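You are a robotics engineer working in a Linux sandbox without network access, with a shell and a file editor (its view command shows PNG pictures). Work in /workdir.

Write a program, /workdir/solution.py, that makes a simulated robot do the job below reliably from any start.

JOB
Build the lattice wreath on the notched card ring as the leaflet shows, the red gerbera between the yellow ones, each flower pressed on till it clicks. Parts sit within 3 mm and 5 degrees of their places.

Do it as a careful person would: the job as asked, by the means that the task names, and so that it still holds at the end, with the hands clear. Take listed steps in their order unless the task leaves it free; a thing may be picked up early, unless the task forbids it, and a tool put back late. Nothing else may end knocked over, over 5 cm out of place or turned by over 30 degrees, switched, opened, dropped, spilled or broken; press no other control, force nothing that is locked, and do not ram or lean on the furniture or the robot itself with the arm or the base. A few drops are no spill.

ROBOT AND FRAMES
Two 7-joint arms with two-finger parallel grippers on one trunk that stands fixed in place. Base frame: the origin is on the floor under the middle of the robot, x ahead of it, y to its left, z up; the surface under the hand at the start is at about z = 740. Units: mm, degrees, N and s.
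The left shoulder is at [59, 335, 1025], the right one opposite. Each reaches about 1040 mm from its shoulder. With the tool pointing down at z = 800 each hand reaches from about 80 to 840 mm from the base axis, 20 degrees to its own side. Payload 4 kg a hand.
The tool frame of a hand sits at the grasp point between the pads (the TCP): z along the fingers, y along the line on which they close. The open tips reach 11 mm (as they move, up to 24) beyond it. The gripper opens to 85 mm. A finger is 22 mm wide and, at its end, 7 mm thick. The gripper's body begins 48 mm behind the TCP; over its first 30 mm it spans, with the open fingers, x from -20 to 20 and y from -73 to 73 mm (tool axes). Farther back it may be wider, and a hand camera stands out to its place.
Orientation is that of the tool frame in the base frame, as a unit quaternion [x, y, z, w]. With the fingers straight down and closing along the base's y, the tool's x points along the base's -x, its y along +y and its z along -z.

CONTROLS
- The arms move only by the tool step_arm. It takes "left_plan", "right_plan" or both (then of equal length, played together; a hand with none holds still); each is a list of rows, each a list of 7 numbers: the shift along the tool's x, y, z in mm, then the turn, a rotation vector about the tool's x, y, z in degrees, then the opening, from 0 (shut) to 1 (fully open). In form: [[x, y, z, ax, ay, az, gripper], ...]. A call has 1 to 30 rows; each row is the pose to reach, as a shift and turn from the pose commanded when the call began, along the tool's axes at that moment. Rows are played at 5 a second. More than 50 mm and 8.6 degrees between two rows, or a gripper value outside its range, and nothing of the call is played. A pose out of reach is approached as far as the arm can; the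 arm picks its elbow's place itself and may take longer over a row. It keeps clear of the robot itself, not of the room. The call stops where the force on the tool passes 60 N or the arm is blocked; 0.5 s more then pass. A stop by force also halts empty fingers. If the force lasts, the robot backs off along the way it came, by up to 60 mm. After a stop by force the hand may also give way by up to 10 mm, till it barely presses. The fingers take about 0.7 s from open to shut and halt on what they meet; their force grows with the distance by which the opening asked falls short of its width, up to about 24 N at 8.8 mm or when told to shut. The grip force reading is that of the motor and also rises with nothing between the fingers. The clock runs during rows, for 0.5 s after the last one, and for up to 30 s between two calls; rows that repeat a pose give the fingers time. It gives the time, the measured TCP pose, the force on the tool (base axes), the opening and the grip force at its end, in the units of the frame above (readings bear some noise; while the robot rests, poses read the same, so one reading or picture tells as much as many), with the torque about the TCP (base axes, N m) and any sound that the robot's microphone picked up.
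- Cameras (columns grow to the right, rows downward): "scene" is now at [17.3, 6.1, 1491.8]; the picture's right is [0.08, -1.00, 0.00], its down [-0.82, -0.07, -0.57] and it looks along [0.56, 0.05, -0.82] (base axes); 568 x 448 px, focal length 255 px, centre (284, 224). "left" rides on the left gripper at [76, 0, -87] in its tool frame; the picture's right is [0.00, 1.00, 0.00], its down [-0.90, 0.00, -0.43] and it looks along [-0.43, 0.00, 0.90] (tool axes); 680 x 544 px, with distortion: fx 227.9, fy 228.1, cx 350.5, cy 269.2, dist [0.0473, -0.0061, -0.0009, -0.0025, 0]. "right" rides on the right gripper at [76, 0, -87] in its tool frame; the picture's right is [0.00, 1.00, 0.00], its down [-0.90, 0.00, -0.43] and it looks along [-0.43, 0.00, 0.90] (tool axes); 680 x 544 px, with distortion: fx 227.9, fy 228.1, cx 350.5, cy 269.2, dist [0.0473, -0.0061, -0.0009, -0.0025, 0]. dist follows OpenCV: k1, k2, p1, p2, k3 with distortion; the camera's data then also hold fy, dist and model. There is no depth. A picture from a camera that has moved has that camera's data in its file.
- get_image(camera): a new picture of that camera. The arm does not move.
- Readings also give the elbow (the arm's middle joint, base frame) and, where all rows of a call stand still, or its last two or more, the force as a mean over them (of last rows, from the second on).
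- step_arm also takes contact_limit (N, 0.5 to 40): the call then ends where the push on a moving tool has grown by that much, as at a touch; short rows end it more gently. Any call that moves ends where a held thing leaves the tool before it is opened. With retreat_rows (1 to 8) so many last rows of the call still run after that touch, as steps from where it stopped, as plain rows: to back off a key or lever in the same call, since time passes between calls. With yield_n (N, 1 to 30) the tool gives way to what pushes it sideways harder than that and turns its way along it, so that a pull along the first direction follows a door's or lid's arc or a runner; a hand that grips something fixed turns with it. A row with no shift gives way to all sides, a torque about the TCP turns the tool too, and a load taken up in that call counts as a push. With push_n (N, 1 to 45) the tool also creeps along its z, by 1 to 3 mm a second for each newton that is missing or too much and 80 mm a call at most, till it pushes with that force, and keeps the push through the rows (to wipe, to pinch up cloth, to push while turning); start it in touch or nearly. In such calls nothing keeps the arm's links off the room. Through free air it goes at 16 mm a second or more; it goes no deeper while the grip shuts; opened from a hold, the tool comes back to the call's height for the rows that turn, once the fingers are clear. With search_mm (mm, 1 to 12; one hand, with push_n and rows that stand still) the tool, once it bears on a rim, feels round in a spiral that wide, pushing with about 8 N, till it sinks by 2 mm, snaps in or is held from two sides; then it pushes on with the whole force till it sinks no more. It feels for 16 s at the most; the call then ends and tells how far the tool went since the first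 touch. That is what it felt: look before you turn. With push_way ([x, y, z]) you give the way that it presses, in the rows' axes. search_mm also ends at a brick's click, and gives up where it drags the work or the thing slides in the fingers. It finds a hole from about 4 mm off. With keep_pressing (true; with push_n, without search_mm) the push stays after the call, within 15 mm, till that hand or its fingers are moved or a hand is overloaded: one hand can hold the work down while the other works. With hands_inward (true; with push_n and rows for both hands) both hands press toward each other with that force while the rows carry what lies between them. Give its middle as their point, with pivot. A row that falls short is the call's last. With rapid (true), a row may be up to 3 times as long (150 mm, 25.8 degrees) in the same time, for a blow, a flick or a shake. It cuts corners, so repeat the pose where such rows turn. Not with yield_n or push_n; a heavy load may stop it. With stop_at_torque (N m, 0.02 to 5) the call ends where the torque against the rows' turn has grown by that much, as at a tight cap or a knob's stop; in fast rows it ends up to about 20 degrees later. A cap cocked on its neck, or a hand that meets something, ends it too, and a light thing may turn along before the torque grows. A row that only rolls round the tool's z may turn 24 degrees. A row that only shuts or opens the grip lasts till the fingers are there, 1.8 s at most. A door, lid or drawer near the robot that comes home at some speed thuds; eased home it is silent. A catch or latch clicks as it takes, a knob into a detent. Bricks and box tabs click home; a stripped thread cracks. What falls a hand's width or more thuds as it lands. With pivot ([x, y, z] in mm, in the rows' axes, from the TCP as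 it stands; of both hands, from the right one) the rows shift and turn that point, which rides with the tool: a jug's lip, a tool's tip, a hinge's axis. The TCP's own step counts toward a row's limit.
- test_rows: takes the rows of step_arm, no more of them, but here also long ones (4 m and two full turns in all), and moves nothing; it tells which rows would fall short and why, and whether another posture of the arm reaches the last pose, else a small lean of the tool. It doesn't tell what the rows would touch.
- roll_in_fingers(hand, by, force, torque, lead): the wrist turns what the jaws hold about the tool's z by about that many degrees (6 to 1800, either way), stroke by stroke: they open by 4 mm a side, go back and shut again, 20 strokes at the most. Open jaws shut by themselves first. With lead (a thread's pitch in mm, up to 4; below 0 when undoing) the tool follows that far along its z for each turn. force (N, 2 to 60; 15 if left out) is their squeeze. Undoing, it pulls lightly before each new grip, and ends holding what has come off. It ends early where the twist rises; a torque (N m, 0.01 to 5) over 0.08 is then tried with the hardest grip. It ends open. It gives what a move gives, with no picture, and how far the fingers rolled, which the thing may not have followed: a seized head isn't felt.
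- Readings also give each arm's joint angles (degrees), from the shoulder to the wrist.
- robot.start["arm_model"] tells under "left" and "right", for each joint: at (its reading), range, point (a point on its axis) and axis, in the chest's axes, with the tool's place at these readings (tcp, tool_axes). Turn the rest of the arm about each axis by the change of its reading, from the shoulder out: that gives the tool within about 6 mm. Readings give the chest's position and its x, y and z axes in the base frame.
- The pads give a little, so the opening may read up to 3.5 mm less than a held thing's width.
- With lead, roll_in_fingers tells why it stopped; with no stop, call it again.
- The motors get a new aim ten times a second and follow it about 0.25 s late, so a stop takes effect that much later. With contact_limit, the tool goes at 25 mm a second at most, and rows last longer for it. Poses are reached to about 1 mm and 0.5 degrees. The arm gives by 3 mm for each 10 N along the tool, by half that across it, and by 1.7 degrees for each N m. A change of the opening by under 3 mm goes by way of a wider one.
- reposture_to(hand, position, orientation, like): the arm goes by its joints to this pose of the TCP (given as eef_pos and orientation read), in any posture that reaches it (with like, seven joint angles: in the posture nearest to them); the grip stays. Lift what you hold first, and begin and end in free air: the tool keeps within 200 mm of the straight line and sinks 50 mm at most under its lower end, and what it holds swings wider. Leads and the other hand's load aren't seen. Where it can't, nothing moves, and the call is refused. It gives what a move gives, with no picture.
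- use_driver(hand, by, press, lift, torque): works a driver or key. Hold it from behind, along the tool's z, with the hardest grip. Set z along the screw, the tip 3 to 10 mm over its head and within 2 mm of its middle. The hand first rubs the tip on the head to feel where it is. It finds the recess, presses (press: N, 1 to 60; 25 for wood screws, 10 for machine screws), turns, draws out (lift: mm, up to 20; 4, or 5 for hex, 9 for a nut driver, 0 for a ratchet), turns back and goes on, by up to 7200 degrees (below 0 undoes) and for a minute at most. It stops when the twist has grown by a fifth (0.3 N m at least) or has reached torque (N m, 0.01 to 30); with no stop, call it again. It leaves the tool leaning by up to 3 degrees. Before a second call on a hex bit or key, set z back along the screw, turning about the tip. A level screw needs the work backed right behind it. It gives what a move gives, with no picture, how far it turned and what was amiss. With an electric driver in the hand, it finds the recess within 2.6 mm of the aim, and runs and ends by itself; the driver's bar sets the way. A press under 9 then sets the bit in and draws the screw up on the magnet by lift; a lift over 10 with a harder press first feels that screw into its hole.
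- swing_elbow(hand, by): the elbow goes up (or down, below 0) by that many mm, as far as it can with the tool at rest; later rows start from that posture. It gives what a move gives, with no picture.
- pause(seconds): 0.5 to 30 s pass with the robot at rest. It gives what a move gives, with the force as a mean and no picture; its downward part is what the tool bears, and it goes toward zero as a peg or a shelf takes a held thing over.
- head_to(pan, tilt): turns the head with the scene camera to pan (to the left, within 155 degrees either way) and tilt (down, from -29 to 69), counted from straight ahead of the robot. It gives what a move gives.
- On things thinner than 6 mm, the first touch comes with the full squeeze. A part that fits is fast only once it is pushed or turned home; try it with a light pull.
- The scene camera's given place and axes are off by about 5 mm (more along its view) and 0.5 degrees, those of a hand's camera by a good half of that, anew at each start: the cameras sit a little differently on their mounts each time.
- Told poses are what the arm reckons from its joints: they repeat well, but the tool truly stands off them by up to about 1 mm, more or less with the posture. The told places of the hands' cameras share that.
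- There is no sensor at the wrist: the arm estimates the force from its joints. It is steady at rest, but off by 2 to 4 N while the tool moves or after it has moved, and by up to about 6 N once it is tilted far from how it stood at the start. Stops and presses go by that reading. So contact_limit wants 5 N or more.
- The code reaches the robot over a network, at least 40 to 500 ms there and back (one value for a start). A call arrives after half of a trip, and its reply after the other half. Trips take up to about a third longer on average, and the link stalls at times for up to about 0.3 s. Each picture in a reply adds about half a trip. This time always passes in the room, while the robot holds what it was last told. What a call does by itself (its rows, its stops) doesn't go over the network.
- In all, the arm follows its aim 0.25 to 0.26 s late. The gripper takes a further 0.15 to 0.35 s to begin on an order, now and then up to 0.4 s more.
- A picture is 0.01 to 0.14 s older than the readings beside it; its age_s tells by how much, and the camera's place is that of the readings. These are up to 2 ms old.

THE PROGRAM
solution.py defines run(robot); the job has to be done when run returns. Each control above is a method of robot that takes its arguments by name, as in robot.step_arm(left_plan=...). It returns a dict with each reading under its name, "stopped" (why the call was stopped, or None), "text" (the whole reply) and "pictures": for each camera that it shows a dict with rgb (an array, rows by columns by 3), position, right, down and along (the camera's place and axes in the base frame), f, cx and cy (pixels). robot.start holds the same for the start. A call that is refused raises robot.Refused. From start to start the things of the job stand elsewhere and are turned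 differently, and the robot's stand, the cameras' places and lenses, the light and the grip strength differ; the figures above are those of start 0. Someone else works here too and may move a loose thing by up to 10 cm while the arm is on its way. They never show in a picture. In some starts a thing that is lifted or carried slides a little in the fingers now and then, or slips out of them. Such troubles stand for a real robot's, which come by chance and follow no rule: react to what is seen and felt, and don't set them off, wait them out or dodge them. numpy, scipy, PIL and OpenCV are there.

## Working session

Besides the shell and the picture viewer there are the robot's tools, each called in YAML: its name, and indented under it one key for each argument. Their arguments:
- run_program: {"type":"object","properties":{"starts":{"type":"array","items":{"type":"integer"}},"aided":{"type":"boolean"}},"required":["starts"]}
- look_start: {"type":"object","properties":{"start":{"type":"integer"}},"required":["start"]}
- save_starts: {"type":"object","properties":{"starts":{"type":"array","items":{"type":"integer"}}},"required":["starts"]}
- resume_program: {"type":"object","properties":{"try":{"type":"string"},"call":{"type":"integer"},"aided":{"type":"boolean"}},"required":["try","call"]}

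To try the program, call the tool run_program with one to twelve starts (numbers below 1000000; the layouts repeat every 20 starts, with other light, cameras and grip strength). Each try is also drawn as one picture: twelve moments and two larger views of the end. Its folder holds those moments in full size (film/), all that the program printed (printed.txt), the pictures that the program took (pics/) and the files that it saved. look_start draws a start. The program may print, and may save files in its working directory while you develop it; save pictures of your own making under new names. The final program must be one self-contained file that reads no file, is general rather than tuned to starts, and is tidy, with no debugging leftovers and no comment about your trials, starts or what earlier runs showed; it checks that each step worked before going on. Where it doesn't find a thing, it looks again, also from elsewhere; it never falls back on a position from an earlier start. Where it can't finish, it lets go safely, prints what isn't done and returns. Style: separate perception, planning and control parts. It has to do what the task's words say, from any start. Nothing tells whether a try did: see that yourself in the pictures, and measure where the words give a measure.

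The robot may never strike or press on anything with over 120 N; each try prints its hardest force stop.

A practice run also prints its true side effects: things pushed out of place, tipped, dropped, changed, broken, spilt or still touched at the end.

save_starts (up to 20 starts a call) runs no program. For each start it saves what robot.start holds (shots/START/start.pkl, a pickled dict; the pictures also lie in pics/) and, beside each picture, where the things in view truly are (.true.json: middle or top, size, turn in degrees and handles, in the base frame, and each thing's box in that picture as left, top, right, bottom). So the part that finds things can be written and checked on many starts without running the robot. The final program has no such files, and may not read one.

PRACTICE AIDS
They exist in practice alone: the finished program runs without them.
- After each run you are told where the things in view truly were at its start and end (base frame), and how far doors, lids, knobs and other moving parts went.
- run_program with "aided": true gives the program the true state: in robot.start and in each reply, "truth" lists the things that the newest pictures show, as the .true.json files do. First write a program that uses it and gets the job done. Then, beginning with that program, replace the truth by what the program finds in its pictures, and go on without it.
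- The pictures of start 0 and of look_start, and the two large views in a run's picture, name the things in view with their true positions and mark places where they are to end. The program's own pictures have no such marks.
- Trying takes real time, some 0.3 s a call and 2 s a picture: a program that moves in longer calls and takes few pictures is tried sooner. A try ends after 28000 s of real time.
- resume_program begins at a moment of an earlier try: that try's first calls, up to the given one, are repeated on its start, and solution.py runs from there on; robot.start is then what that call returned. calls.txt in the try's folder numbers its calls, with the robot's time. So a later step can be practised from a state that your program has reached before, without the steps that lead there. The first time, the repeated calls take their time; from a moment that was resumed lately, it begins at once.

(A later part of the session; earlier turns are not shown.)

```bash
cd /workdir; cat src/e_plan.py
```

```text
# ======================================================================================
# Planning: tool poses for looking, gripping and placing
# ======================================================================================

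STICK_OPENING, FERN_OPENING, PLAIT_OPENING, WIDE_OPENING = 18.0, 28.0, 50.0, 71.0
TRAVEL_HEIGHT = 108.0               # of the TCP: what it holds then clears the flowers
MOST_LEAN = 72.0                    # of the tool from upright, with its camera on top
MOST_GRIP_LEAN = 35.0               # and with its camera underneath
OUT_OF_REACH = 1000.0
SURVEY_HEIGHT, STICK_LOOK_HEIGHT = 250.0, 185.0
SURVEY_PLACES = [(470, -250), (640, -330), (560, 30), (470, 330), (470, -520), (620, 300),
                 (400, 0), (470, 560)]


def tool_pose(place, yaw, lean=np.zeros(3)):
    """The tool pointing down; at yaw zero its camera is on the robot's side."""
    return Frame(np.array(place, float), turn(lean) @ turn(UP * yaw) @ TOOL_DOWN)


def drawn_back(pose, distance):
    return pose.moved(-distance * pose.axes[:, 2])


def drawn_clear(pose):
    """The tool drawn back along its fingers till they are above what they have let go of."""
    return drawn_back(pose, 35 / max(0.3, -pose.axes[2, 2]))


def yaw_and_lean(pose):
    lean = swing(-UP, pose.axes[:, 2])
    return angle_of(-(turn(-lean) @ pose.axes)[:, 0]), lean


def shoulder(hand):
    return SHOULDER * [1, SIDE[hand], 1]


def stretch(hand, pose):
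    """How far the wrist would be from the shoulder."""
    return float(np.linalg.norm(pose([0, 0, -WRIST_TO_TCP]) - shoulder(hand)))


def twist(hand, pose):
    """The last joint's share of the yaw, from one end of its range; 180 is the middle."""
    outward = angle_of(pose.origin - shoulder(hand))
    return SIDE[hand] * (yaw_and_lean(pose)[0] - outward) % 360


def unwound_yaw(hand, pose):
    """The pose's yaw, counted so that turning between two never crosses the joint's stop."""
    return angle_of(pose.origin - shoulder(hand)) + SIDE[hand] * twist(hand, pose)


def wrist_angles(hand, pose):
    """About how far the wrist would be bent and the forearm rolled, with the elbow up."""
    span, reach = pose([0, 0, -WRIST_TO_TCP]) - shoulder(hand), stretch(hand, pose)
    hinge = unit(np.cross(UP, span))
    cosine = np.clip((reach ** 2 + FOREARM ** 2 - UPPER_ARM ** 2) / (2 * reach * FOREARM), -1, 1)
    bend = swing(turn(hinge * np.degrees(np.arccos(cosine))) @ span, pose.axes[:, 2])
    return np.linalg.norm(bend), np.degrees(np.arccos(hinge @ unit(bend)))


def strain(hand, pose):
    """A cost: near zero for an easy pose, OUT_OF_REACH and more for an impossible one."""
    reach, off_middle = stretch(hand, pose), abs(twist(hand, pose) - 180)
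    bend, roll = wrist_angles(hand, pose)
    return (OUT_OF_REACH * (not ARM_FOLDED < reach < ARM_SPAN or off_middle > 165 or bend > 115)
            + 0.3 * max(0, reach - 640, 320 - reach) + 1.5 * max(0, off_middle - 130)
            + 5 * max(0, bend - 100, 35 - bend) + 3 * max(0, roll - 85)
            + 3 * np.linalg.norm(yaw_and_lean(pose)[1]))


def hand_boxes(width, opening):
    """The room that the hand takes while its fingers close from this opening to this width.

    Each box reaches from the wrist to a z of the tool, and lies on both sides of its y:
    (least x, most x, least y, most y, z).
    """
    inner, outer, tip = width / 2, opening / 2, tip_reach(width)
    return [(-11, 11, inner, outer + 8, tip), (-11, 11, inner, outer + 14, tip - 6),
            (-15, 15, inner, outer + 28, tip - 37), (-20, 20, inner, outer + 36, tip - 47),
            (-45, 100, 0, 35, -76)]


def hand_corners(pose, width, opening):
    return pose([(x, way * y, z) for *xs, _, y, z in hand_boxes(width, opening)
                 for x in xs for way in (-1, 1)])


def ring_tops(plait_on):
    """Points on top of the ring or its plait, and of the pegs."""
    radii = PEG_CIRCLE + np.array([-1, 0, 1]) * (PLAIT_WIDTH / 2 if plait_on else 14)
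    rim = heading(np.arange(0, 360, 2.0)) * radii[:, None, None]
    height = RING_HEIGHT + PLAIT_HEIGHT * plait_on
    return np.vstack([*(rim + UP * height), PEGS + UP * PEG_HEIGHT])


@dataclass
class Obstacles:
    """What a hand has to keep clear of."""
    leaflet: Frame                  # or None
    wreath: np.ndarray              # points on top of all that is built
    failed: list                    # tool poses at which the fingers got no hold

    def leaflet_distance(self, points):
        """How far the nearest of these points is from the leaflet and its stand."""
        if self.leaflet is None:
            return np.inf
        x, y, z = np.moveaxis(self.leaflet.inverse()(points), -1, 0)
        c, s, _ = heading(LEAFLET_LEAN)
        outside = [z * s - x * c, np.abs(y) - LEAFLET_WIDTH / 2, z - LEAFLET_HEIGHT]
        return np.max(outside, axis=0).min()

    def hidden(self, points, eye):
        """Whether the leaflet stands between the eye and any of these points."""
        return self.leaflet_distance(np.linspace(eye, points, 20)[:-1]) < 0

    def hand_room(self, pose, opening):
        """How far the fingers, their knuckles and the camera are from the leaflet."""
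        return self.leaflet_distance(hand_corners(pose, opening, opening))

    def crowding(self, pose, opening):
        """A cost for bringing the hand near the leaflet."""
        return 10 * max(0, 11 - self.hand_room(pose, opening))

    def wrist_room(self, pose):
        wrist = pose([0, 0, -WRIST_TO_TCP])
        return min(self.leaflet_distance(wrist), np.linalg.norm(self.wreath - wrist, axis=1).min())

    def overlap(self, pose, width, opening):
        """How far the hand would have to draw back to be clear of the wreath."""
        x, y, z = pose.inverse()(self.wreath).T
        margin = 1.5
        return max((reach + margin - z)[(x0 - margin < x) & (x < x1 + margin) & (y0 < np.abs(y))
                                        & (np.abs(y) < y1 + margin)].max(initial=0)
                   for x0, x1, y0, y1, reach in hand_boxes(width, opening))

    def failures_at(self, pose):
        """About how often a grasp like this one has failed."""
        def likeness(other):
            turned = np.linalg.norm(turn_vector(pose.axes.T @ other.axes))
            apart = np.hypot(level_distance(pose.origin, other.origin) / 8, wrap(turned, 180) / 20)
            return np.exp(-apart ** 2) * (1.0 if turned < 90 else 0.5)

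        return sum(map(likeness, self.failed))


def within_reach(hand, pose, pivot, axis=None):
    """The pose, leant about the pivot by as little as brings it within the arm's reach."""
    if axis is None:
        axis = unit(np.cross(UP, pose.origin - shoulder(hand)))
    leans = np.outer(sorted(np.arange(-30.0, 31), key=abs), axis)
    wrists = Rotation.from_rotvec(leans, degrees=True).apply(pose([0, 0, -WRIST_TO_TCP]) - pivot)
    reached = np.linalg.norm(wrists + pivot + UP * 30 - shoulder(hand), axis=1) < ARM_SPAN - 4
    return pose.turned_about(pivot, leans[reached.argmax()])


def look_pose(hand, eye, height, yaw):
    """The tool at this height with its camera over the point eye, or as near as it gets."""
    pose = tool_pose(at_height(eye + heading(yaw) * CAMERA_PLACE[0], height), yaw)
    while stretch(hand, pose) < ARM_FOLDED + 5:
        pose = pose.moved([5, 0, 0])
    return within_reach(hand, pose, pose.origin)


def survey_pose(hand, place):
    yaw = 90.0 * SIDE[hand]
    return look_pose(hand, at_height(place, 0) - heading(yaw) * 40, SURVEY_HEIGHT, yaw)


def rest_pose(hand):
    return tool_pose(at_height([380, 500 * SIDE[hand]], SURVEY_HEIGHT), 90.0 * SIDE[hand])


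def rest_posture(hand):
    """About the joint angles at rest, with the elbow up."""
    pose = rest_pose(hand)
    inward = -SIDE[hand] * angle_of(pose.origin - shoulder(hand))
    return [float(inward), 15.0, 0.0, 100.0, 0.0, 65.0, float(180 - twist(hand, pose))]


def nearer_hand(place):
    return "left" if place[1] > 0 else "right"


def calibration_poses(hand, middle):
    """Views of the ring from all round, near and far."""
    outward = angle_of(middle - shoulder(hand))
    poses = []
    for turned, height, ahead in ((45, 150, 30), (110, 85, -25), (170, 170, 35),
                                  (230, 85, -25), (295, 130, 20)):
        yaw = outward + SIDE[hand] * turned
        poses.append(tool_pose(at_height(middle + heading(yaw) * ahead, height), yaw))
    return poses


def clear_look_pose(hand, eye, height, yaw, obstacles):
    """A pose for looking, raised as far as the leaflet makes it necessary."""
    poses = (look_pose(hand, eye, height + rise, yaw) for rise in range(0, 400, 10))
    return next(pose for pose in poses if obstacles.hand_room(pose, FULL_OPENING) > 0)


def inspection_poses(hand, part, yaw, obstacles, other_side):
    """Two poses from which to measure a part: to its side, and over it."""
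    def looking_from(place):
        return clear_look_pose(hand, place, height, yaw, obstacles)

    def cost(pose):
        return (strain(hand, pose) + obstacles.crowding(pose, FULL_OPENING)
                + pose.origin @ [0.2, 0, 5] + 200 * obstacles.hidden(part.ends, pose(CAMERA_PLACE)))

    height, back = (STICK_LOOK_HEIGHT, 60) if part.family == "stick" else (97.0, 38)
    eye = part.place - heading(yaw) * back
    best, other = sorted((looking_from(eye + heading(yaw + way) * (40 + height / 2))
                          for way in (-90, 90)), key=cost)
    return other if other_side and cost(other) < cost(best) + 100 else best, looking_from(eye)


@dataclass
class Hold:
    """A way to hold a part."""
    tips: np.ndarray                # the point between the ends of the fingers
    yaw: float
    up: np.ndarray                  # from there toward the wrist
    width: float                    # once the fingers hold the part
    opening: float                  # on the way in
    play: float = 3.5               # by how much the width may be off
    spare: float = 0.0              # by how much higher the fingers would still hold it
    cost: float = 0.0
    makeshift: bool = False         # good only for putting the part down elsewhere


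@dataclass
class Grasp:
    hold: Hold
    pose: Frame
    cost: float
    raised: float = 0.0             # by how much the tool stays above the hold, to clear the wreath


def stick_holds(stick):
    """Off the middle, so that one end shows under the hand's camera, and best so that the
    fingers will come down between the sticks of the first layer."""
    costs = ({56: 0, 44: 25, 68: 30, 36: 40} if stick.kind == "long"
             else {20: 0, 32: 25, 44: 30, 54: 20})
    return [Hold(stick.frame([way * offset, 0, 0]) - UP * 5.5,
                 angle_of(-way * stick.frame.axes[:, 0]), UP, 2 * STICK_RADIUS, STICK_OPENING,
                 spare=3.0, cost=cost)
            for way in (1, -1) for offset, cost in costs.items()]


def leant_up(yaw, lean):
    """Toward the wrist of a hand that leans by this angle to its camera's side."""
    return turn(-lean * heading(yaw + 90)) @ UP


def collar_holds(fern):
    """Best with the leaf under the hand's camera. Where the fern is hemmed in, the fingers
    may stand off the middle, open less, or come down over the leaf."""
    holds = []
    for way, shift, tighter in product(range(0, 360, 30), (0, -5, 5), (0, 6)):
        over_leaf, yaw = way % 180 != 0, fern.frame.yaw + way
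        tips = fern.frame(UP * COLLAR_HEIGHT / 2) + heading(yaw) * shift
        holds.append(Hold(tips if over_leaf else tips - UP * 3, yaw, UP, 2 * COLLAR_RADIUS,
                          FERN_OPENING - tighter, play=7.5 if fern.doubtful else 3.5,
                          spare=1.0 if over_leaf else 3.5,
                          cost={180: 0, 0: 60}.get(way, 110) + 8 * abs(shift) + 6 * tighter,
                          makeshift=over_leaf))
    return holds


def leaf_holds(fern):
    """Across the leaf, for a fern whose collar can't be got at."""
    holds, roll = [], abs(fern.frame.axes[2, 1])
    for station, way, tighter in product(range(27, 73, 9), (180, 0), (0, 7)):
        half_width = np.interp(station, LEAF_STATIONS, LEAF_HALF_WIDTHS) + 1
        width = 2 * half_width * np.sqrt(1 - roll ** 2)
        holds.append(Hold(fern.frame([station, 0, 2]) - UP * (7 + half_width * roll),
                          fern.frame.yaw + way, UP, width, width + 14 - tighter, play=7.0,
                          spare=5.0, cost=220 + 2 * abs(station - 45) + 6 * tighter,
                          makeshift=True))
    return holds


def fern_holds(fern):
    """For one that is upside down the hand leans over the leaf, to have more room to turn."""
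    holds = collar_holds(fern) + leaf_holds(fern)
    if fern.frame.tilt < 90:
        return holds
    yaw = fern.frame.yaw + 180
    leaning = Hold(fern.frame([-8, 0, COLLAR_HEIGHT - 2]), yaw, leant_up(yaw, MOST_GRIP_LEAN),
                   2 * COLLAR_RADIUS, FERN_OPENING, spare=1.0, makeshift=True)
    return [leaning] + [replace(hold, cost=hold.cost + 300) for hold in holds]


def flower_holds(flower):
    """By the rim. A tipped flower is taken across its level diameter, facing the hand's
    camera; if it is tipped far, the hand leans that way too, to have more room to turn."""
    normal, radius = flower.frame.axes[:, 2], FLOWER_RADIUS[flower.kind]
    lean = np.clip(flower.frame.tilt - 50, 0, MOST_GRIP_LEAN)
    holds = []
    for yaw, shift, tighter in product(np.arange(0, 360, 15.0), (0, -6, 6), (0, 7)):
        roll, away, up = abs(normal @ heading(yaw + 90)), normal @ heading(yaw), leant_up(yaw, lean)
        tips = flower.frame(UP * PETAL_HEIGHT) + heading(yaw) * shift - up * (14 + roll * radius)
        if roll < 0.45 and away < (0.6 if lean == 0 else 0.05):
            holds.append(Hold(tips, yaw, up, 2 * radius, 2 * radius + 16 - tighter, spare=13.0,
                              cost=150 * roll + 10 * abs(shift) + 6 * tighter,
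                              makeshift=flower.frame.tilt > 1))
    return holds


HOLDS = {"stick": stick_holds, "fern": fern_holds, "flower": flower_holds}


def finger_clutter(view, pose, hold):
    """How much of the room for the open fingers and their knuckles isn't over bare table."""
    def share(across, depth):
        points = [[[x, y, depth] for x in range(-14, 15, 2)] for y in (*across, *-across)]
        bare, clear = view.sample(pose(points), view.bare, view.clear)
        return float((clear - bare).mean())

    tip = tip_reach(hold.width)
    return (share(np.arange(hold.width / 2 + 3, hold.opening / 2 + 11), tip - 4)
            + 0.3 * share(hold.opening / 2 + np.arange(15.0, 40, 3), tip - 45))


def grasp_for(hand, hold, view, lean=0.0, may_roll=True):
    """The tool's pose for a hold. It leans toward the robot by the given angle, and further
    if its reach needs it. The view, if any, shows what is in the way of the fingers."""
    first = tool_pose(hold.tips + hold.up * tip_reach(hold.width), hold.yaw, swing(UP, hold.up))
    first = first.turned_about(hold.tips, [0, -lean, 0])
    poses = [within_reach(hand, first, hold.tips, first.axes[:, 1])]
    if may_roll:
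        poses.append(within_reach(hand, first, hold.tips))
    costs = [strain(hand, pose) + 300 * abs(pose.axes[:, 1] @ hold.up) for pose in poses]
    pose = poses[int(np.argmin(costs))]
    pitch, roll, steepness = np.abs(pose.axes[2])
    dip = 9 * pitch + (hold.width / 2 + 7) * roll
    rise = max(0, TABLE + 0.3 + dip - hold.tips[2]) / steepness
    pose = drawn_back(pose, rise)
    clutter = finger_clutter(view, pose, hold) if view else 0
    return Grasp(hold, pose, hold.cost + min(costs) + 200 * clutter
                 + 40 * max(0, rise - hold.spare - 4) + 0.02 * abs(twist(hand, pose) - 100))


def plan_grasp(hand, part, seats, obstacles, view=None):
    """The easiest grasp for taking a stick, fern or flower to one of these seats, if any.

    The hand leans toward the robot where the leaflet is near or the seats are far.
    """
    best = None
    for hold in sorted(HOLDS[part.family](part), key=lambda hold: hold.cost):
        if best and best.cost < hold.cost:
            break
        for lean in (0, 8, 16):
            grasp = grasp_for(hand, hold, view, lean)
            overlap = obstacles.overlap(grasp.pose, hold.width, hold.opening)
            grasp.raised = min(overlap, hold.spare)
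            grasp.pose = drawn_back(grasp.pose, grasp.raised)
            crowding = obstacles.crowding(grasp.pose, hold.opening)
            grasp.cost += (crowding + 5 * overlap + 150 * np.sqrt(max(0, overlap - hold.spare - 1))
                           + 150 * obstacles.failures_at(grasp.pose))
            to_tool = held_frame(grasp.pose, part).inverse()
            at_seat = min((strain(hand, seat @ to_tool) for seat in seats if not hold.makeshift),
                          default=0)
            grasp.cost += 0.5 * at_seat
            if view:
                grasp.cost += 0.05 * abs(wrap(hold.yaw - yaw_and_lean(view.tool)[0]))
            best = grasp if not best or grasp.cost < best.cost else best
            if not crowding and at_seat < OUT_OF_REACH:
                break
    return best


def plan_plait_grasp(hand, plait, ring, obstacles, view):
    """A grasp across the plait's rim, on the side of the ring that faces this arm."""
    grasps = []
    for angle, way in product(np.arange(0, 360, 7.5), (-90, 90)):
        if np.abs(wrap(angle - np.array(PEG_ANGLES))).min() < 12:
            continue
        hold = Hold(plait(heading(angle) * PEG_CIRCLE + UP * 2), plait.yaw + angle + way,
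                    plait.axes[:, 2], PLAIT_WIDTH, PLAIT_OPENING)
        grasp = grasp_for(hand, hold, view, may_roll=False)
        grasp.cost += (strain(hand, ring @ plait.inverse() @ grasp.pose)
                       + 0.3 * abs(wrap(ring.yaw + angle - 135 * SIDE[hand]))
                       + obstacles.crowding(grasp.pose, hold.opening)
                       + 10 * obstacles.overlap(grasp.pose, hold.width, hold.opening)
                       + 150 * obstacles.failures_at(grasp.pose))
        grasps.append(grasp)
    return min(grasps, key=lambda grasp: grasp.cost)


def observer_pose(hand, ring, holder):
    """Where the free hand watches the eyelets that are far from the holding hand."""
    pegs = ring(PEGS)
    far = pegs[level_distance(pegs, holder.origin) > 150].mean(axis=0) - ring.origin
    return look_pose(hand, ring.origin + unit(far) * 75, 135, angle_of(far))


def held_frame(tool, part):
    """A part's frame in the tool. The pads centre it, and a stick they also square up."""
    held = tool.inverse() @ part.frame
    if part.kind == "plait":
        return held
    if part.family == "stick":
        along = held.axes[:, 0] * np.sign(held.axes[0, 0])
        pitch = np.degrees(np.arctan2(-along[2], along[0]))
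        return Frame(held.origin * [1, 0, 1], turn([0, pitch, 0]) @ turn([180, 0, 0]))
    if part.family == "flower":
        held.axes = turn(swing(-UP, held.axes[:, 2])) @ turn([180, 0, 0])
    gripped = held(UP * (PETAL_HEIGHT if part.family == "flower" else COLLAR_HEIGHT / 2))
    return held.moved([0, -gripped[1], 0])


def spun(frame, angles):
    return [frame @ Frame.level([0, 0, 0], angle) for angle in angles]


def easiest(hand, poses, tool_now):
    """The index of the pose that is easiest for the arm to go to."""
    return int(np.argmin([strain(hand, pose) + 0.05 * abs(twist(hand, pose) - twist(hand, tool_now))
                          for pose in poses]))


def leaf_straddle(hand, seat, tool_now):
    """The tool astride the plait, where a fern's leaf should lie on it."""
    place = seat([LEAF_MIDDLE[0], 0, tip_reach(FULL_OPENING) - 1])
    poses = [tool_pose(place, seat.yaw + way) for way in (0, 180)]
    return poses[easiest(hand, poses, tool_now)]


def setting_down_pose(hand, held, hold, spot, obstacles):
    """The tool's pose that stands the held part on this spot: as upright as the hand gets
    it, unless that isn't enough for it to fall the right way up."""
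    def posed(yaw):
        tool = tool_pose(spot, yaw)
        part = tool @ held.frame
        if part.tilt < MOST_LEAN + 85:
            tool = tool.moved(0, unit(swing(part.axes[:, 2], UP)) * min(part.tilt, MOST_LEAN))
            part = tool @ held.frame
        middle = Part(held.kind, Frame.level(part.origin, part.yaw)).middle
        corners = hand_corners(tool, hold.width, WIDE_OPENING)[:, 2]
        lowest = min(*Part(held.kind, part).outline[:, 2], *corners, *(corners[-4:] - 10))
        return tool.moved(spot - [middle[0], middle[1], lowest - 1])

    def cost(pose):
        # A fern is easiest to take again if it lies across the table.
        askew = abs(heading((pose @ held.frame).yaw)[0]) if held.kind == "fern" else 0
        return (strain(hand, pose) + strain(hand, drawn_clear(pose).moved(UP * 50)) + 30 * askew
                - 60 * pose.axes[0, 2] + 5 * max(0, 110 - obstacles.wrist_room(pose))
                + obstacles.crowding(pose, WIDE_OPENING)
                + 20 * obstacles.overlap(pose, hold.width, WIDE_OPENING))

    return min(map(posed, np.arange(0, 360, 15.0)), key=cost)


def free_place(view, hand, near, ring):
    """A bare spot on the table that this hand reaches with ease, or None."""
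    grid = view.footprint(0, 0.25)
    bare = ndimage.median_filter(view.sample(grid.points, view.bare), 2) > 0.5
    room = ndimage.distance_transform_edt(np.pad(bare, 1))[1:-1, 1:-1] / grid.scale
    good = ((room > 72) & (level_distance(grid.points, ring.origin) > RING_OUTER)
            & (np.abs(grid.points[..., 1]) < 580)
            & (np.abs(level_distance(grid.points, shoulder(hand)) - 480) < 170))
    spots = grid.points[good]
    if not len(spots):
        return None
    worth = (np.minimum(room[good], 105) - 0.15 * level_distance(spots, near)
             - 0.3 * np.maximum(level_distance(spots, shoulder(hand)) - 520, 0))
    return spots[worth.argmax()]
```

```bash
cd /workdir; cat src/g_job.py
```

```text
# ======================================================================================
# The job
# ======================================================================================

TRIES = 12
MISREADINGS = (ValueError, IndexError, cv2.error)       # what an odd picture may raise
FINDERS = {"stick": find_sticks, "fern": find_ferns, "flower": find_flowers}


class Job:
    def __init__(self, robot):
        self.robot = robot
        self.arms = {hand: Arm(robot, hand) for hand in SIDE}
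        self.ring = self.leaflet = None
        self.filled = []            # the slots that have their stick
        self.plait_on = False
        self.ferns, self.flowers = [], []       # the pegs that have theirs
        self.loose = []             # parts that were seen lying about
        self.tried = []             # those that the present step has gone for
        self.astray = None          # about where a part was lost sight of
        self.failed = []            # tool poses at which the present step got no hold

    # ----- the steps, in the leaflet's order -------------------------------------------

    def build(self):
        self.ready_hands()
        self.attempt("the first look", self.look_round)
        for hand in SIDE:
            self.attempt(f"the set-up of the {hand} hand", self.set_up, hand)
        for slot in SLOTS:
            self.attempt(f"a {slot.kind} stick", self.lay_stick, slot)
        self.attempt("the plait", self.lay_plait)
        for _ in FERN_TURNS:
            self.attempt("a fern", self.add_fern)
        for peg, colour in FLOWER_COLOURS.items():
            self.attempt(f"a {colour} flower", self.add_flower, peg)
        for peg in FERN_TURNS:
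            self.attempt("the last look at a fern", self.straighten_fern, peg)

    def attempt(self, what, step, *arguments):
        self.tried, self.failed, self.astray = [], [], None
        ring_lost = False
        for _ in range(TRIES):
            try:
                if ring_lost:
                    self.find_ring_again()
                    ring_lost = False
                return step(*arguments)
            except (Setback, self.robot.Refused, *MISREADINGS) as trouble:
                print(f"Trouble with {what}: {trouble}")
                ring_lost = ring_lost or isinstance(trouble, RingLost)
                if isinstance(trouble, Dropped):
                    self.astray = trouble.place
                self.ready_hands()
        raise Unfinished(f"{what} failed {TRIES} times")

    @property
    def built(self):
        """The sticks, ferns and flowers that are in their places."""
        return ([Part(slot.kind, self.ring @ slot.frame, STICK_LENGTH[slot.kind])
                 for slot in self.filled]
                + [Part("fern", self.ring @ fern_seat(peg)) for peg in self.ferns]
                + [Part(FLOWER_COLOURS[peg], self.ring @ flower_seat(peg)) for peg in self.flowers])

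    @property
    def obstacles(self):
        wreath = [self.ring(ring_tops(self.plait_on))] + [part.outline for part in self.built]
        return Obstacles(self.leaflet, np.vstack(wreath), self.failed)

    def left_to_do(self):
        counts = {"sticks": len(SLOTS) - len(self.filled), "plait": 1 - self.plait_on,
                  "ferns": len(FERN_TURNS) - len(self.ferns),
                  "flowers": len(FLOWER_COLOURS) - len(self.flowers)}
        missing = ", ".join(f"{name} ({count})" for name, count in counts.items() if count)
        return missing or "the last check that each fern points its way"

    # ----- hands -----------------------------------------------------------------------

    def rest(self, hand):
        arm, pose = self.arms[hand], rest_pose(hand)
        if np.linalg.norm(arm.aim.origin - pose.origin) > 20:
            arm.travel(pose)

    def use(self, hand):
        """This hand's arm, with the other one out of the way."""
        for other in SIDE:
            if other != hand:
                self.rest(other)
        return self.arms[hand]

    def ready_hands(self):
        """Gets both hands empty, and both arms into a posture in which they can work."""
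        for arm in self.arms.values():
            for step in (arm.put_back, arm.restore_posture, arm.put_back):
                try:
                    step()
                except (Setback, self.robot.Refused) as trouble:
                    print(f"Trouble getting the {arm.hand} hand ready: {trouble}")
                    self.astray = arm.aim.origin

    def withdraw(self):
        self.ready_hands()
        for hand in SIDE:
            try:
                self.rest(hand)
            except (Setback, self.robot.Refused) as trouble:
                print(f"Trouble taking the {hand} hand away: {trouble}")

    # ----- finding things --------------------------------------------------------------

    def overviews(self, near):
        """Views from high over the table, beginning at the given place."""
        places = [p for p in SURVEY_PLACES if level_distance(p, near[:2]) > 60]
        places.sort(key=lambda place: level_distance(place, near[:2]))
        for place in [near] + places:
            arm = self.use(nearer_hand(place))
            arm.travel(survey_pose(arm.hand, place), FULL_OPENING)
            view = arm.look()
            if self.plait_on and level_distance(view.camera.origin, self.ring.origin) < 230:
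                self.update_ring(view)
            if self.ring:
                self.remember(self.loose_parts_in(view))
            yield view

    def loose_parts_in(self, view):
        """The parts in view, but for those in the wreath and those printed on the leaflet."""
        obstacles = self.obstacles
        return [replace(part, kind="stick") if self.fell_on_ring(part) else part
                for finder in FINDERS.values() for part in finder(view)
                if not self.is_built_in(part, view)
                and obstacles.leaflet_distance(part.middle) > (5 if part.doubtful else -20)]

    def fell_on_ring(self, part):
        """Whether this is a stick that lies on the ring, against which its length doesn't show."""
        return (part.family == "stick"
                and segment_distance(self.ring.origin, *part.ends) < RING_OUTER)

    def head_views(self):
        for hand in SIDE:
            self.rest(hand)
        for pan in (10, -20):
            self.robot.head_to(pan=pan, tilt=55)
            picture = self.robot.get_image(camera="scene")["pictures"]["scene"]
            yield View(picture, colour_cast(picture))

    @staticmethod
    def search(spotter, views):
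        """Goes from view to view till the spotter finds its thing."""
        found = next(filter(None, map(spotter, views)), None)
        if not found:
            raise Setback("it is nowhere to be seen")
        return found

    def remember(self, parts):
        """Notes the parts, but keeps an earlier sighting that told more."""
        def certainty(part):
            return (not part.doubtful) + (part.kind != "stick")

        for part in parts:
            twins = [other for other in self.loose if part.is_at(other)]
            if all(certainty(part) >= certainty(other) for other in twins):
                self.loose = [other for other in self.loose if other not in twins] + [part]

    def is_built_in(self, part, view):
        """Whether a part that seems to lie on the table is one of the wreath's."""
        def as_seen(built):
            shown = built.frame(UP * (PETAL_HEIGHT if built.family == "flower" else 0))
            lowered = seen_at(view, shown, shown[2] - built.place[2] + part.place[2] - TABLE)
            return Part(built.kind, built.frame.moved(lowered - shown), built.length)

        return any(part.is_at(as_seen(built)) for built in self.built)

    def candidates(self, kind):
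        """The loose parts of a kind; looks for them if none is known or one went astray."""
        def known(*kinds):
            return [part for part in self.loose if part.kind in kinds
                    and sum(map(part.is_at, self.tried)) < (2 if part.doubtful else 6)]

        def sure(parts):
            return [part for part in parts if not part.doubtful]

        if self.astray is None and sure(known(kind)):
            return sure(known(kind))
        usual = {"stick": 0, "fern": 2, "flower": 3}[family_of(kind)]
        near = np.array(SURVEY_PLACES[usual] if self.astray is None else self.astray[:2])
        before, astray, self.astray = list(self.loose), self.astray is not None, None
        for _ in self.overviews(near):
            parts = known(kind, family_of(kind))
            strays = [part for part in parts if astray and not any(map(part.is_at, before))
                      and level_distance(part.middle[:2], near) < 110]
            if strays or sure(parts):
                return sure(strays) or strays or sure(parts)
        if not parts:
            self.tried = []
            raise Setback("none is to be seen")
        return parts

    def choose(self, kind, seats):
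        """The arm and the part for which the job is easiest; one on the wreath goes first."""
        def cost(choice):
            hand, part = choice
            from_ring = level_distance(part.place, self.ring.origin)
            return (plan_grasp(hand, part, seats, obstacles).cost + 40 * (part.kind != kind)
                    + 0.1 * level_distance(part.place, shoulder(hand))
                    + 0.3 * from_ring - 400 * (from_ring < RING_OUTER + 15)
                    + 25 * sum(map(part.is_at, self.tried)))

        parts, obstacles = self.candidates(kind), self.obstacles
        hand, part = min(product(SIDE, parts), key=cost)
        return self.use(hand), part

    def inspect(self, arm, guess, seats):
        """Measures a part from close by. Gives it and the two views."""
        yaw = plan_grasp(arm.hand, guess, seats, self.obstacles).hold.yaw
        side, over = inspection_poses(arm.hand, guess, yaw, self.obstacles,
                                      other_side=sum(map(guess.is_at, self.tried)) % 2)
        self.loose = [part for part in self.loose if not part.is_at(guess)]
        self.tried.append(guess)
        self.astray = guess.place
        arm.travel(side, FULL_OPENING if guess.family == "stick" else 60.0)
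        aside = arm.look()
        arm.move(over)
        above = arm.look()
        if self.plait_on and level_distance(guess.place, self.ring.origin) < RING_OUTER + 30:
            self.update_ring(above)
        part = self.measure(above, aside, guess)
        if not part or self.is_built_in(part, above):
            raise Setback("it isn't where it was seen")
        return part, above, aside

    def measure(self, above, aside, guess):
        if guess.family == "stick":
            return measure_stick(above, aside, guess)
        if guess.family == "flower":
            return measure_flower(above, aside, guess)
        free_pegs = np.delete(PEGS, self.ferns, axis=0) + UP * (RING_HEIGHT + PLAIT_HEIGHT)
        return measure_fern(above, aside, guess, self.built, self.ring(free_pegs))

    def grip(self, arm, part, grasp):
        """Grips a part. A grasp that fails is noted, so that another one is tried next."""
        self.failed.append(grasp.pose)
        arm.grip(part, grasp)
        self.failed.pop()

    def watch_ring(self, arm, locate=locate_ring):
        """Takes a picture, and the ring's place from it."""
        view = arm.look()
        if not self.update_ring(view, locate):
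            raise RingLost("the ring isn't where it was")
        return view

    def update_ring(self, view, locate=locate_ring):
        fit = locate(view, self.ring, self.filled)
        if fit:
            self.ring = Frame.level(at_height(fit[0](UP * 15), 0), fit[0].yaw)
        return bool(fit)

    def find_ring_again(self):
        if not any(map(self.update_ring, self.overviews(self.ring.origin))):
            raise RingLost("the ring is nowhere to be seen")
        self.loose = []

    def on_ring(self, seats):
        return [self.ring @ seat for seat in seats]

    # ----- step 1: the ring ------------------------------------------------------------

    def look_round(self):
        """Finds the leaflet, which stands tall enough to be in the hands' way."""
        self.leaflet = next(filter(None, map(spot_leaflet, self.head_views())), None)

    def set_up(self, hand):
        """Finds the ring, feels the table in it, and learns how the hand's camera sits."""
        wide_views = chain(self.head_views(), self.overviews(SURVEY_PLACES[2]))
        guess, self.ring = self.ring or self.search(spot_ring, wide_views), None
        arm = self.use(hand)
        arm.travel(calibration_poses(hand, guess.origin)[0], FULL_OPENING)
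        fit = sight_ring(arm.look(), guess)
        if not fit:
            raise Setback("the ring doesn't show from close by")
        arm.touch_table(fit[0].origin)
        views = []
        for pose in calibration_poses(hand, fit[0].origin):
            arm.travel(pose, FULL_OPENING, height=85)
            views.append(arm.look())
        result = calibrate_mount(views, guess)
        if not result:
            raise Setback("the views of the ring don't agree")
        arm.mount, self.ring = result[0], turn_to_pegs(views, result[1])

    # ----- steps 2 and 3: the lattice --------------------------------------------------

    def fetch_stick(self, kind, seats):
        """Picks up a stick of this kind, first taking off any fern that lies on it."""
        kinds_left = {slot.kind for slot in SLOTS if slot not in self.filled}
        for _ in range(TRIES):
            arm, guess = self.choose(kind, seats)
            stick, above, aside = self.inspect(arm, guess, seats)
            if self.fell_on_ring(stick) or (stick.kind == "stick" and kinds_left == {kind}):
                stick.kind = kind
            elif may_be_longer(above, stick):
                stick = self.follow_stick(arm, stick, above)
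            covered = covered_points(above, stick)
            ferns = [fern for view in (above, aside) if len(covered) > 2
                     for fern in find_ferns(view)
                     if segment_distance(covered, *fern.ends).min() < 22]
            if stick.kind == kind and not ferns:
                self.grip(arm, stick, plan_grasp(arm.hand, stick, seats, self.obstacles, above))
                arm.lift()
                return arm
            self.remember([stick])
            if ferns:
                self.set_aside(ferns[0])
            self.astray = None
        raise Setback("none lies free")

    def follow_stick(self, arm, stick, above):
        """Measures a stick's length again, with the camera straight over its far end."""
        near, along = away_from_camera(above, stick)
        arm.move(clear_look_pose(arm.hand, near + along * STICK_LENGTH["short"], STICK_LOOK_HEIGHT,
                                 arm.yaw, self.obstacles))
        return with_far_end(above, arm.look(), stick)

    def measure_held_stick(self, arm, seat):
        """Holds the stick back over its seat, so that its end shows against the table."""
        half = STICK_LENGTH[arm.held.kind] / 2
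        waiting = arm.carrying_to((self.ring @ seat).moved(UP * 62))
        eye, end = waiting(CAMERA_PLACE), (waiting @ arm.held.frame)([half, 0, 0])
        behind = eye + (end - eye) * (eye[2] - TABLE - LAYER_HEIGHT[0]) / (eye[2] - end[2])
        along = (self.ring @ seat).axes[:, 0]
        arm.travel(waiting.moved(along * (1.5 * NOTCH_PITCH - (behind - self.ring.origin) @ along)),
                   height=90)
        view = self.watch_ring(arm)
        reach = held_stick_end(view, Part(arm.held.kind, view.tool @ arm.held.frame))
        if reach is None:
            raise Setback("its end doesn't show")
        arm.held.frame = arm.held.frame @ Frame.level([reach - half, 0, 0], 0)

    def lay_stick(self, slot):
        seats = spun(slot.frame, (0, 180))
        arm = self.fetch_stick(slot.kind, self.on_ring(seats))
        seat = seats[arm.easiest_seat(self.on_ring(seats))]
        self.astray = self.ring.origin
        for _ in range(3):
            self.measure_held_stick(arm, seat)
            seated = arm.carrying_to(self.ring @ seat)
            arm.move(seated.moved(UP * 58), seated.moved(UP * 22), step=30.0)
            if arm.feel(seated.moved(UP * 1.2)) < 4:
                break
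        else:
            raise Setback("it doesn't go into its notches")
        arm.release()
        sides = [(self.ring @ seat)([15, way * 115, 0]) for way in (-1, 1)]
        eye = min(sides, key=lambda p: level_distance(p, self.ring.origin)
                  + 0.1 * level_distance(p, shoulder(arm.hand)))
        arm.travel(look_pose(arm.hand, eye, 110, arm.yaw), 0.0, height=90)
        if not stick_is_seated(self.watch_ring(arm), self.ring, slot):
            raise Setback("it doesn't lie in its notches")
        self.filled.append(slot)

    # ----- step 4: the plait -----------------------------------------------------------

    def inspect_plait(self, guess):
        """Measures the plait from two places. Gives the arm, the frame and the last view."""
        # The two pegs that stand apart, between which the plait is best held, are on the left.
        arm = self.use(nearer_hand(guess.origin + [0, 250, 0]))
        views = []
        for shift in (65, -65):
            arm.travel(survey_pose(arm.hand, guess.origin + [shift, 0, 0]), FULL_OPENING)
            views.append(arm.look())
        plait = measure_plait(views, spot_plait(views[-1]) or guess)
        if not plait:
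            raise Setback("its eyelets don't show")
        return arm, plait, views[-1]

    def eyelet_sightings(self, arm, plait):
        """The eyelets in a new picture, in the axes of the ring as that picture shows it.

        The hand that holds the plait sees too little of the lattice to tell its cells apart.
        """
        view = self.watch_ring(arm, fit_ring if arm.held else locate_ring)
        to_ring = self.ring.inverse()
        return [(local, to_ring(view.camera.origin), to_ring(point))
                for local, point in find_eyelets(view, plait, 12)], view

    def lower_plait(self, arm):
        """Lines the held plait up over the pegs, as both hands see it, and lays it down."""
        observer = next(other for other in self.arms.values() if other is not arm)

        def tool_at(height):
            return arm.carrying_to(self.ring.moved(UP * height))

        observer.travel(observer_pose(observer.hand, self.ring, tool_at(0)), FULL_OPENING)
        self.watch_ring(observer)
        arm.travel(tool_at(PEG_HEIGHT + 16), height=100)
        for _ in range(6):
            far, _ = self.eyelet_sightings(observer, arm.aim @ arm.held.frame)
            near, view = self.eyelet_sightings(arm, arm.aim @ arm.held.frame)
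            if len(far) < 2:
                raise Setback("its eyelets don't show over the ring")
            tool = self.ring.inverse() @ view.tool
            plait, misses = fit_plait(far + near, tool @ arm.held.frame, tool([0, 0, 18]),
                                      [0.1, 0.1, 0.5, 0.3, 0.3, 0.05])
            if misses.max() > 4:
                raise Setback("the views of its eyelets don't agree")
            arm.held.frame = tool.inverse() @ plait
            if level_distance(plait(PEGS), PEGS).max() < 1.2 and plait.tilt < 1.0:
                break
            arm.move(tool_at(PEG_HEIGHT + 12), tool_at(PEG_HEIGHT + 7), step=5.0)
        if arm.feel(tool_at(RING_HEIGHT + 1.5)) > 4:
            raise Setback("it doesn't go onto the pegs")
        arm.release()

    def lay_plait(self):
        near = SURVEY_PLACES[3] if self.astray is None else self.astray
        guess = self.search(spot_plait, self.overviews(near))
        for _ in range(3):
            self.astray = guess.origin
            arm, plait, view = self.inspect_plait(guess)
            if level_distance(plait.origin, self.ring.origin) < 20:
                self.update_ring(view)
            if np.linalg.norm(plait(PEGS) - self.ring(PEGS + UP * RING_HEIGHT), axis=1).max() < 6:
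                self.plait_on = True
                return
            self.grip(arm, Part("plait", plait),
                      plan_plait_grasp(arm.hand, plait, self.ring, self.obstacles, view))
            arm.lift()
            self.lower_plait(arm)
            guess = self.ring
        raise Setback("it doesn't lie on the ring")

    # ----- steps 5 and 6: ferns and flowers --------------------------------------------

    def fetch_for_peg(self, kind, seats):
        """Picks up a fern or flower. Gives the arm and the index of the seat for it.

        One that lies awkwardly is first stood on a bare spot of the table.
        """
        seats = self.on_ring(seats)
        for _ in range(4):
            arm, guess = self.choose(kind, seats)
            part, above, _ = self.inspect(arm, guess, seats)
            grasp = plan_grasp(arm.hand, part, seats, self.obstacles, above)
            if grasp.hold.makeshift or self.lies_awkwardly(part):
                self.set_aside(part)
                continue
            self.grip(arm, part, grasp)
            self.locate_held(arm, arm.look(), height_known=True)
            arm.lift()
            return arm, arm.easiest_seat(seats)
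        raise Setback("none lies so that it can be taken")

    def on_lattice(self, part):
        return level_distance(part.ends, self.ring.origin).min() < RING_INNER

    def lies_awkwardly(self, part):
        """Only on the table does a fern show which way up it is."""
        off_table = part.kind == "fern" and part.middle[2] > TABLE + 1
        return (part.doubtful or self.on_lattice(part) or part.frame.tilt > 15
                or (off_table and len(self.tried) < TRIES))

    @staticmethod
    def locate_held(arm, view, height_known):
        centred = Frame(arm.held.place * [1, 0, 1], arm.held.frame.axes)
        frame = measure_held(view, Part(arm.held.kind, view.tool @ centred), height_known)
        if not frame:
            raise Setback("it doesn't show between the fingers")
        arm.held.frame = view.tool.inverse() @ frame

    def push_onto_peg(self, arm, seat, depth, force):
        """Lowers the held fern or flower over its peg, to this depth under its seat."""
        def tool_at(lift, aside=0.0):
            pose = arm.carrying_to(self.ring @ seat.moved(UP * lift))
            return pose.moved(pose.axes[:, 0] * aside)

        to_top = PEG_HEIGHT - seat.origin[2]
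        arm.travel(tool_at(to_top + 18))
        height_felt = False
        for aside in (0.0, 0.0, 2.5, -2.5):
            self.locate_held(arm, self.watch_ring(arm), height_felt)
            arm.move(tool_at(to_top + 13, aside), tool_at(to_top + 7, aside), step=7.0)
            short = arm.feel(tool_at(-depth, aside), force) - depth
            if arm.clicked or short < 4:
                return
            if abs(short - to_top) < 7:     # it stands on the peg, which tells how low it hangs
                arm.held.frame = arm.held.frame @ Frame.level(UP * (to_top - short), 0)
                height_felt = True
            arm.move(arm.aim.moved(UP * (to_top + 15 - min(short, to_top))), step=8.0)
        raise Setback("it doesn't go onto its peg")

    def set_aside(self, guess):
        """Moves a fern or flower to a bare spot on the table."""
        hand = min(SIDE, key=lambda hand: plan_grasp(hand, guess, [], self.obstacles).cost)
        spots = (free_place(view, hand, guess.place, self.ring)
                 for view in self.overviews(guess.place))
        spot = next((spot for spot in spots if spot is not None), None)
        if spot is None:
            raise Setback("there is no room to put it down")
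        arm = self.use(hand)
        part, above, _ = self.inspect(arm, guess, [])
        self.grip(arm, part, plan_grasp(hand, part, [], self.obstacles, above))
        if part.kind == "fern" and self.on_lattice(part):
            arm.draw_out()
        arm.lift()
        pose = setting_down_pose(hand, arm.held, arm.grasp.hold, spot, self.obstacles)
        placed = Part(part.kind, pose @ arm.held.frame)
        arm.put_down(pose, WIDE_OPENING)
        if placed.frame.tilt < 1:
            self.remember([placed])
        self.astray = None if placed.frame.tilt < 1 else spot

    def add_fern(self):
        pegs = [peg for peg in FERN_TURNS if peg not in self.ferns]
        arm, choice = self.fetch_for_peg("fern", map(fern_seat, pegs))
        self.push_onto_peg(arm, fern_seat(pegs[choice]), -1.0, Arm.TOUCH_FORCE)
        self.astray = arm.aim.origin
        arm.release()
        self.straighten_fern(pegs[choice], arm.hand)
        self.ferns.append(pegs[choice])

    def straighten_fern(self, peg, hand=None):
        """Checks that the leaf points its way. If not, the fingers nudge it onto the plait."""
        arm = self.use(hand or nearer_hand(self.ring(PEGS[peg])))
        for tolerance in (1.7, 2.1, 2.5):
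            fern = self.sight_seated_fern(arm, peg)
            seat = self.ring @ fern_seat(peg)
            if abs(wrap(fern.yaw - seat.yaw)) < tolerance:
                return
            arm.nudge_between(leaf_straddle(arm.hand, seat, arm.aim), LEAF_WIDTH)
        raise Setback("it doesn't point its way")

    def sight_seated_fern(self, arm, peg):
        """The frame of the fern on this peg, seen from above it or else from over the lattice."""
        for inward in (0, 45):
            over = self.ring(fern_seat(peg)([45, 0, 0]) - unit(PEGS[peg]) * inward)
            arm.travel(look_pose(arm.hand, over - heading(arm.yaw) * 15, 110, arm.yaw),
                       FULL_OPENING)
            view = self.watch_ring(arm)
            frame, match = fit_leaf([view], self.ring @ fern_seat(peg), False)
            if match > 0.4:
                return frame
        raise Setback("it doesn't show on its peg")

    def add_flower(self, peg):
        seats = spun(flower_seat(peg), range(-60, 61, 15))
        arm, choice = self.fetch_for_peg(FLOWER_COLOURS[peg], seats)
        self.push_onto_peg(arm, seats[choice], 6.0, 12.0)
        if not arm.clicked:
            arm.feel(arm.aim.moved(-UP * 8), 15.0)
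        if not arm.clicked:
            raise Setback("it didn't click")
        self.flowers.append(peg)
        arm.release()


def run(robot):
    job = Job(robot)
    try:
        job.build()
        print("The wreath is built.")
    except Exception as reason:
        print(f"Stopped: {reason}. Not done: {job.left_to_do()}.")
    finally:
        job.withdraw()
```

```bash
cd /workdir; cat src/f_control.py
```

```text
# ======================================================================================
# Control: one arm with its gripper and camera
# ======================================================================================

class Setback(Exception):
    """A step didn't work; it is worth another look and another try."""


class Dropped(Setback):
    def __init__(self, place):
        super().__init__("it slipped out of the fingers")
        self.place = place


class RingLost(Setback):
    """The ring isn't where it was."""


class Unfinished(Exception):
    """The job can't go on."""


class Arm:
    READING_NOISE = np.diag([0.45] * 3 + [0.25] * 3) ** 2
    TOUCH_FORCE = 7.0

    def __init__(self, robot, hand):
        self.robot, self.hand, self.reply = robot, hand, robot.start
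        self.mount, self.height_error = np.zeros(6), 0.0
        self.cast = colour_cast(robot.start["pictures"][hand])
        self.opening = FULL_OPENING
        self.held = None            # the part in the fingers, its frame in the tool's axes
        self.grasp = None
        self.heard = ""
        self.fell_short = False
        self._restart_aim()

    @property
    def measured(self):
        place = np.array(self.reply[f"{self.hand}_eef_pos"]) - UP * self.height_error
        return Frame(place, Rotation.from_quat(self.reply[f"{self.hand}_orientation"]).as_matrix())

    @property
    def width(self):
        return float(np.clip(self.reply[f"{self.hand}_gripper_width"], 0, FULL_OPENING))

    @property
    def joints(self):
        return self.reply[f"{self.hand}_joint angles"]

    @property
    def yaw(self):
        return yaw_and_lean(self.aim)[0]

    @property
    def twist_excess(self):
        """By how much the last joint is turned farther than the tool's pose suggests."""
        return 180 - self.joints[6] - twist(self.hand, self.aim)

    @property
    def droop(self):
        """By how much an end of the held part hangs lower than a level part would."""
        if not self.held:
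            return 0.0
        lowest = self.aim(self.held.ends)[:, 2].min()
        return max(0.0, self.aim.origin[2] - tip_reach(0) - 8 - lowest)

    @property
    def clicked(self):
        return "snap" in self.heard or "click" in self.heard

    def _restart_aim(self):
        self.aim, self._doubt = self.measured, self.READING_NOISE.copy()

    def _advance_aim(self, pose, settled):
        """Rows count from the commanded pose, which isn't told: a filter keeps track of it."""
        carry = np.eye(6)
        carry[:3, 3:] = np.cross(np.eye(3), np.radians(pose.origin - self.aim.origin)).T
        self._doubt = carry @ self._doubt @ carry.T + 0.01 * self.READING_NOISE
        self.aim = pose
        if not settled:
            return
        error = np.r_[self.measured.origin - pose.origin,
                      turn_vector(self.measured.axes @ pose.axes.T)]
        if np.abs(error).max() < 2.5:
            gain = self._doubt @ np.linalg.inv(self._doubt + self.READING_NOISE)
            self.aim = pose.moved(*np.split(gain @ error, 2))
            self._doubt = self._doubt - gain @ self._doubt
        else:
            self._restart_aim()

    def _play(self, poses, free=True, **options):
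        """Plays poses as rows. Gives why the arm stopped early, or None."""
        while poses:
            turns = [np.linalg.norm(turn_vector(self.aim.axes.T @ p.axes)) for p in poses[:30]]
            count = next((k for k, angle in enumerate(turns) if angle > 165), len(turns))
            batch, poses = poses[:count], poses[count:]
            steps = [self.aim.inverse() @ pose for pose in batch]
            rows = [[*map(float, step.origin), *map(float, turn_vector(step.axes)),
                     self.opening / FULL_OPENING] for step in steps]
            self.reply = self.robot.step_arm(**{f"{self.hand}_plan": rows}, **options)
            self.heard += str(self.reply.get("heard") or "")
            if self.reply["stopped"] or "out of reach" in self.reply["text"]:
                self._restart_aim()
                return self.reply["stopped"] or "out of reach"
            self._advance_aim(batch[-1], free and not poses)
        return None

    def _path(self, waypoints, step):
        def numbers(pose):
            return np.r_[pose.origin, unwound_yaw(self.hand, pose), yaw_and_lean(pose)[1]]

        poses, a = [], numbers(self.aim)
        a[3] += 360 * SIDE[self.hand] * round(self.twist_excess / 360)
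        for b in map(numbers, waypoints):
            if abs(b[3] - a[3]) > 350:
                b[3] = a[3] + wrap(b[3] - a[3])
            count = max(1, np.linalg.norm(b[:3] - a[:3]) / step,
                        (abs(b[3] - a[3]) + np.linalg.norm(b[4:] - a[4:])) / 7.8)
            poses += [tool_pose(v[:3], v[3], v[4:])
                      for v in np.linspace(a, b, int(np.ceil(count)) + 1)[1:]]
            a = b
        return poses

    def move(self, *waypoints, step=45.0):
        """Straight moves through free air."""
        poses = self._path(waypoints, step)
        stopped = self._play(poses + poses[-1:])
        if stopped == "out of reach":
            self.raise_elbow()
            poses = self._path(waypoints[-2:], step)
            stopped = self._play(poses + poses[-1:])
        self.fell_short = self.fell_short or stopped == "out of reach"
        self.check_hold()
        if stopped:
            raise Setback(stopped)

    def raise_elbow(self):
        """With the elbow at its highest, the wrist has its whole range."""
        self.reply = self.robot.swing_elbow(hand=self.hand, by=150)
        self._doubt = self._doubt + self.READING_NOISE
        self._advance_aim(self.aim, True)

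    def restore_posture(self):
        """Goes to rest in the usual posture, if the arm has fallen short of a pose or has its
        shoulder or wrist turned over."""
        swivel, _, upper_roll, _, lower_roll, wrist_bend, _ = self.joints
        if not (self.fell_short or max(abs(swivel), abs(upper_roll)) > 120
                or abs(lower_roll) > 150 or wrist_bend < 0):
            return
        rest = rest_pose(self.hand)
        self._play(self._path([self.raised(self.aim, SURVEY_HEIGHT), rest], 35.0))
        self.raise_elbow()
        self.reply = self.robot.reposture_to(
            hand=self.hand, position=(rest.origin + UP * self.height_error).tolist(),
            orientation=Rotation.from_matrix(rest.axes).as_quat().tolist(),
            like=rest_posture(self.hand))
        self.fell_short = False
        self._restart_aim()
        self.check_hold()

    def raised(self, pose, height):
        lifted = pose.moved(UP * max(0, TABLE + height - pose.origin[2]))
        return within_reach(self.hand, lifted, lifted.origin)

    def travel(self, pose, opening=None, height=TRAVEL_HEIGHT):
        """Up, across and down to a pose; an empty hand takes this opening on the way."""
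        if opening is not None:
            self.opening = opening
        height += self.droop
        low = [end for end in (self.aim, pose) if end.origin[2] < TABLE + height - 3]
        self.move(*(self.raised(end, height) for end in low), pose,
                  step=35.0 if self.held else 45.0)
        if not self.held and abs(wrap(self.twist_excess)) > 25:
            self.raise_elbow()

    def feel(self, pose, force=TOUCH_FORCE):
        """Goes slowly to a pose, or till it meets something. Gives how far short it ended."""
        self._play(self._path([pose], 4.5), free=False, contact_limit=force)
        self.check_hold()
        return float(self.measured.origin[2] - pose.origin[2])

    def set_fingers(self, opening):
        self.opening = opening
        self._play([self.aim], free=False)

    def look(self):
        picture = self.robot.get_image(camera=self.hand)["pictures"][self.hand]
        return View(picture, self.cast, self.mount, self.height_error, self.width)

    def touch_table(self, place):
        """Feels for the table with shut fingers, and counts heights from there."""
        contact = tool_pose(at_height(place, tip_reach(0)), self.yaw)
        self.travel(contact.moved(UP * 25), opening=0.0)
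        self.feel(contact.moved(-UP * 25))
        if not self.reply["stopped"]:
            raise Setback("the table isn't where it should be")
        error = self.measured.origin[2] - contact.origin[2]
        self.height_error += error
        self.aim = self.aim.moved(-UP * error)

    def grip(self, part, grasp):
        """Comes down on a part, grips it and checks that it is between the fingers."""
        hold = grasp.hold
        self.opening, self.heard = hold.opening, ""
        self.move(self.raised(grasp.pose, grasp.pose.origin[2] - TABLE + 70),
                  grasp.pose.moved(UP * 32), step=35.0)
        growth = tip_reach(hold.width) - tip_reach(hold.opening)    # of the fingers as they close
        if self.feel(grasp.pose) > max(3.5, hold.spare - grasp.raised - growth):
            raise Setback("something is in the way of the fingers")
        if self.reply["stopped"] and growth > 1.5:
            self.move(self.aim.moved(UP * (growth + 1)))
        self.set_fingers(0.0)
        width = self.width
        if abs(width - hold.width) > hold.play or width < 2:
            self.set_fingers(hold.opening)
            raise Setback(f"the fingers closed to {width:.0f} mm, not {hold.width:.0f}")
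        self.held, self.grasp = Part(part.kind, held_frame(self.measured, part)), grasp

    def nudge_between(self, pose, width):
        """Comes down open and narrows the fingers to this width, to centre a thing."""
        self.travel(pose.moved(UP * 25), FULL_OPENING)
        self.feel(pose)
        self.set_fingers(width)
        self.set_fingers(width + 14)
        self.move(drawn_clear(self.aim), step=18.0)

    def draw_out(self):
        """Draws a fern that slopes up along its leaf: its lower end may be under a stick."""
        along = (self.aim @ self.held.frame).axes[:, 0]
        if abs(along[2]) > 0.2:
            self.move(self.aim.moved(along * np.sign(along[2]) * 14), step=5.0)

    def lift(self):
        self.move(self.aim.moved(UP * 25), step=12.0)

    def carrying_to(self, frame):
        """The tool's pose that has the held part at this frame."""
        return frame @ self.held.frame.inverse()

    def easiest_seat(self, seats):
        """The index of the seat that is easiest to take the held part to."""
        return easiest(self.hand, map(self.carrying_to, seats), self.aim)

    def check_hold(self):
        if self.held and self.width < 0.5 * self.grasp.hold.width and not self.clicked:
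            self.held, self.opening = None, self.grasp.hold.opening
            raise Dropped(self.aim.origin)

    def put_down(self, pose, opening=None):
        self.travel(pose.moved(UP * 30))
        self.feel(pose.moved(UP * 0.5))
        self.release(opening)

    def put_back(self):
        """Takes what the hand holds, if anything, to where it was picked up."""
        if self.held:
            self.put_down(self.grasp.pose)

    def release(self, opening=None):
        self.held = None
        self.set_fingers(opening or self.grasp.hold.opening)
        self.move(drawn_clear(self.aim), step=18.0)
```

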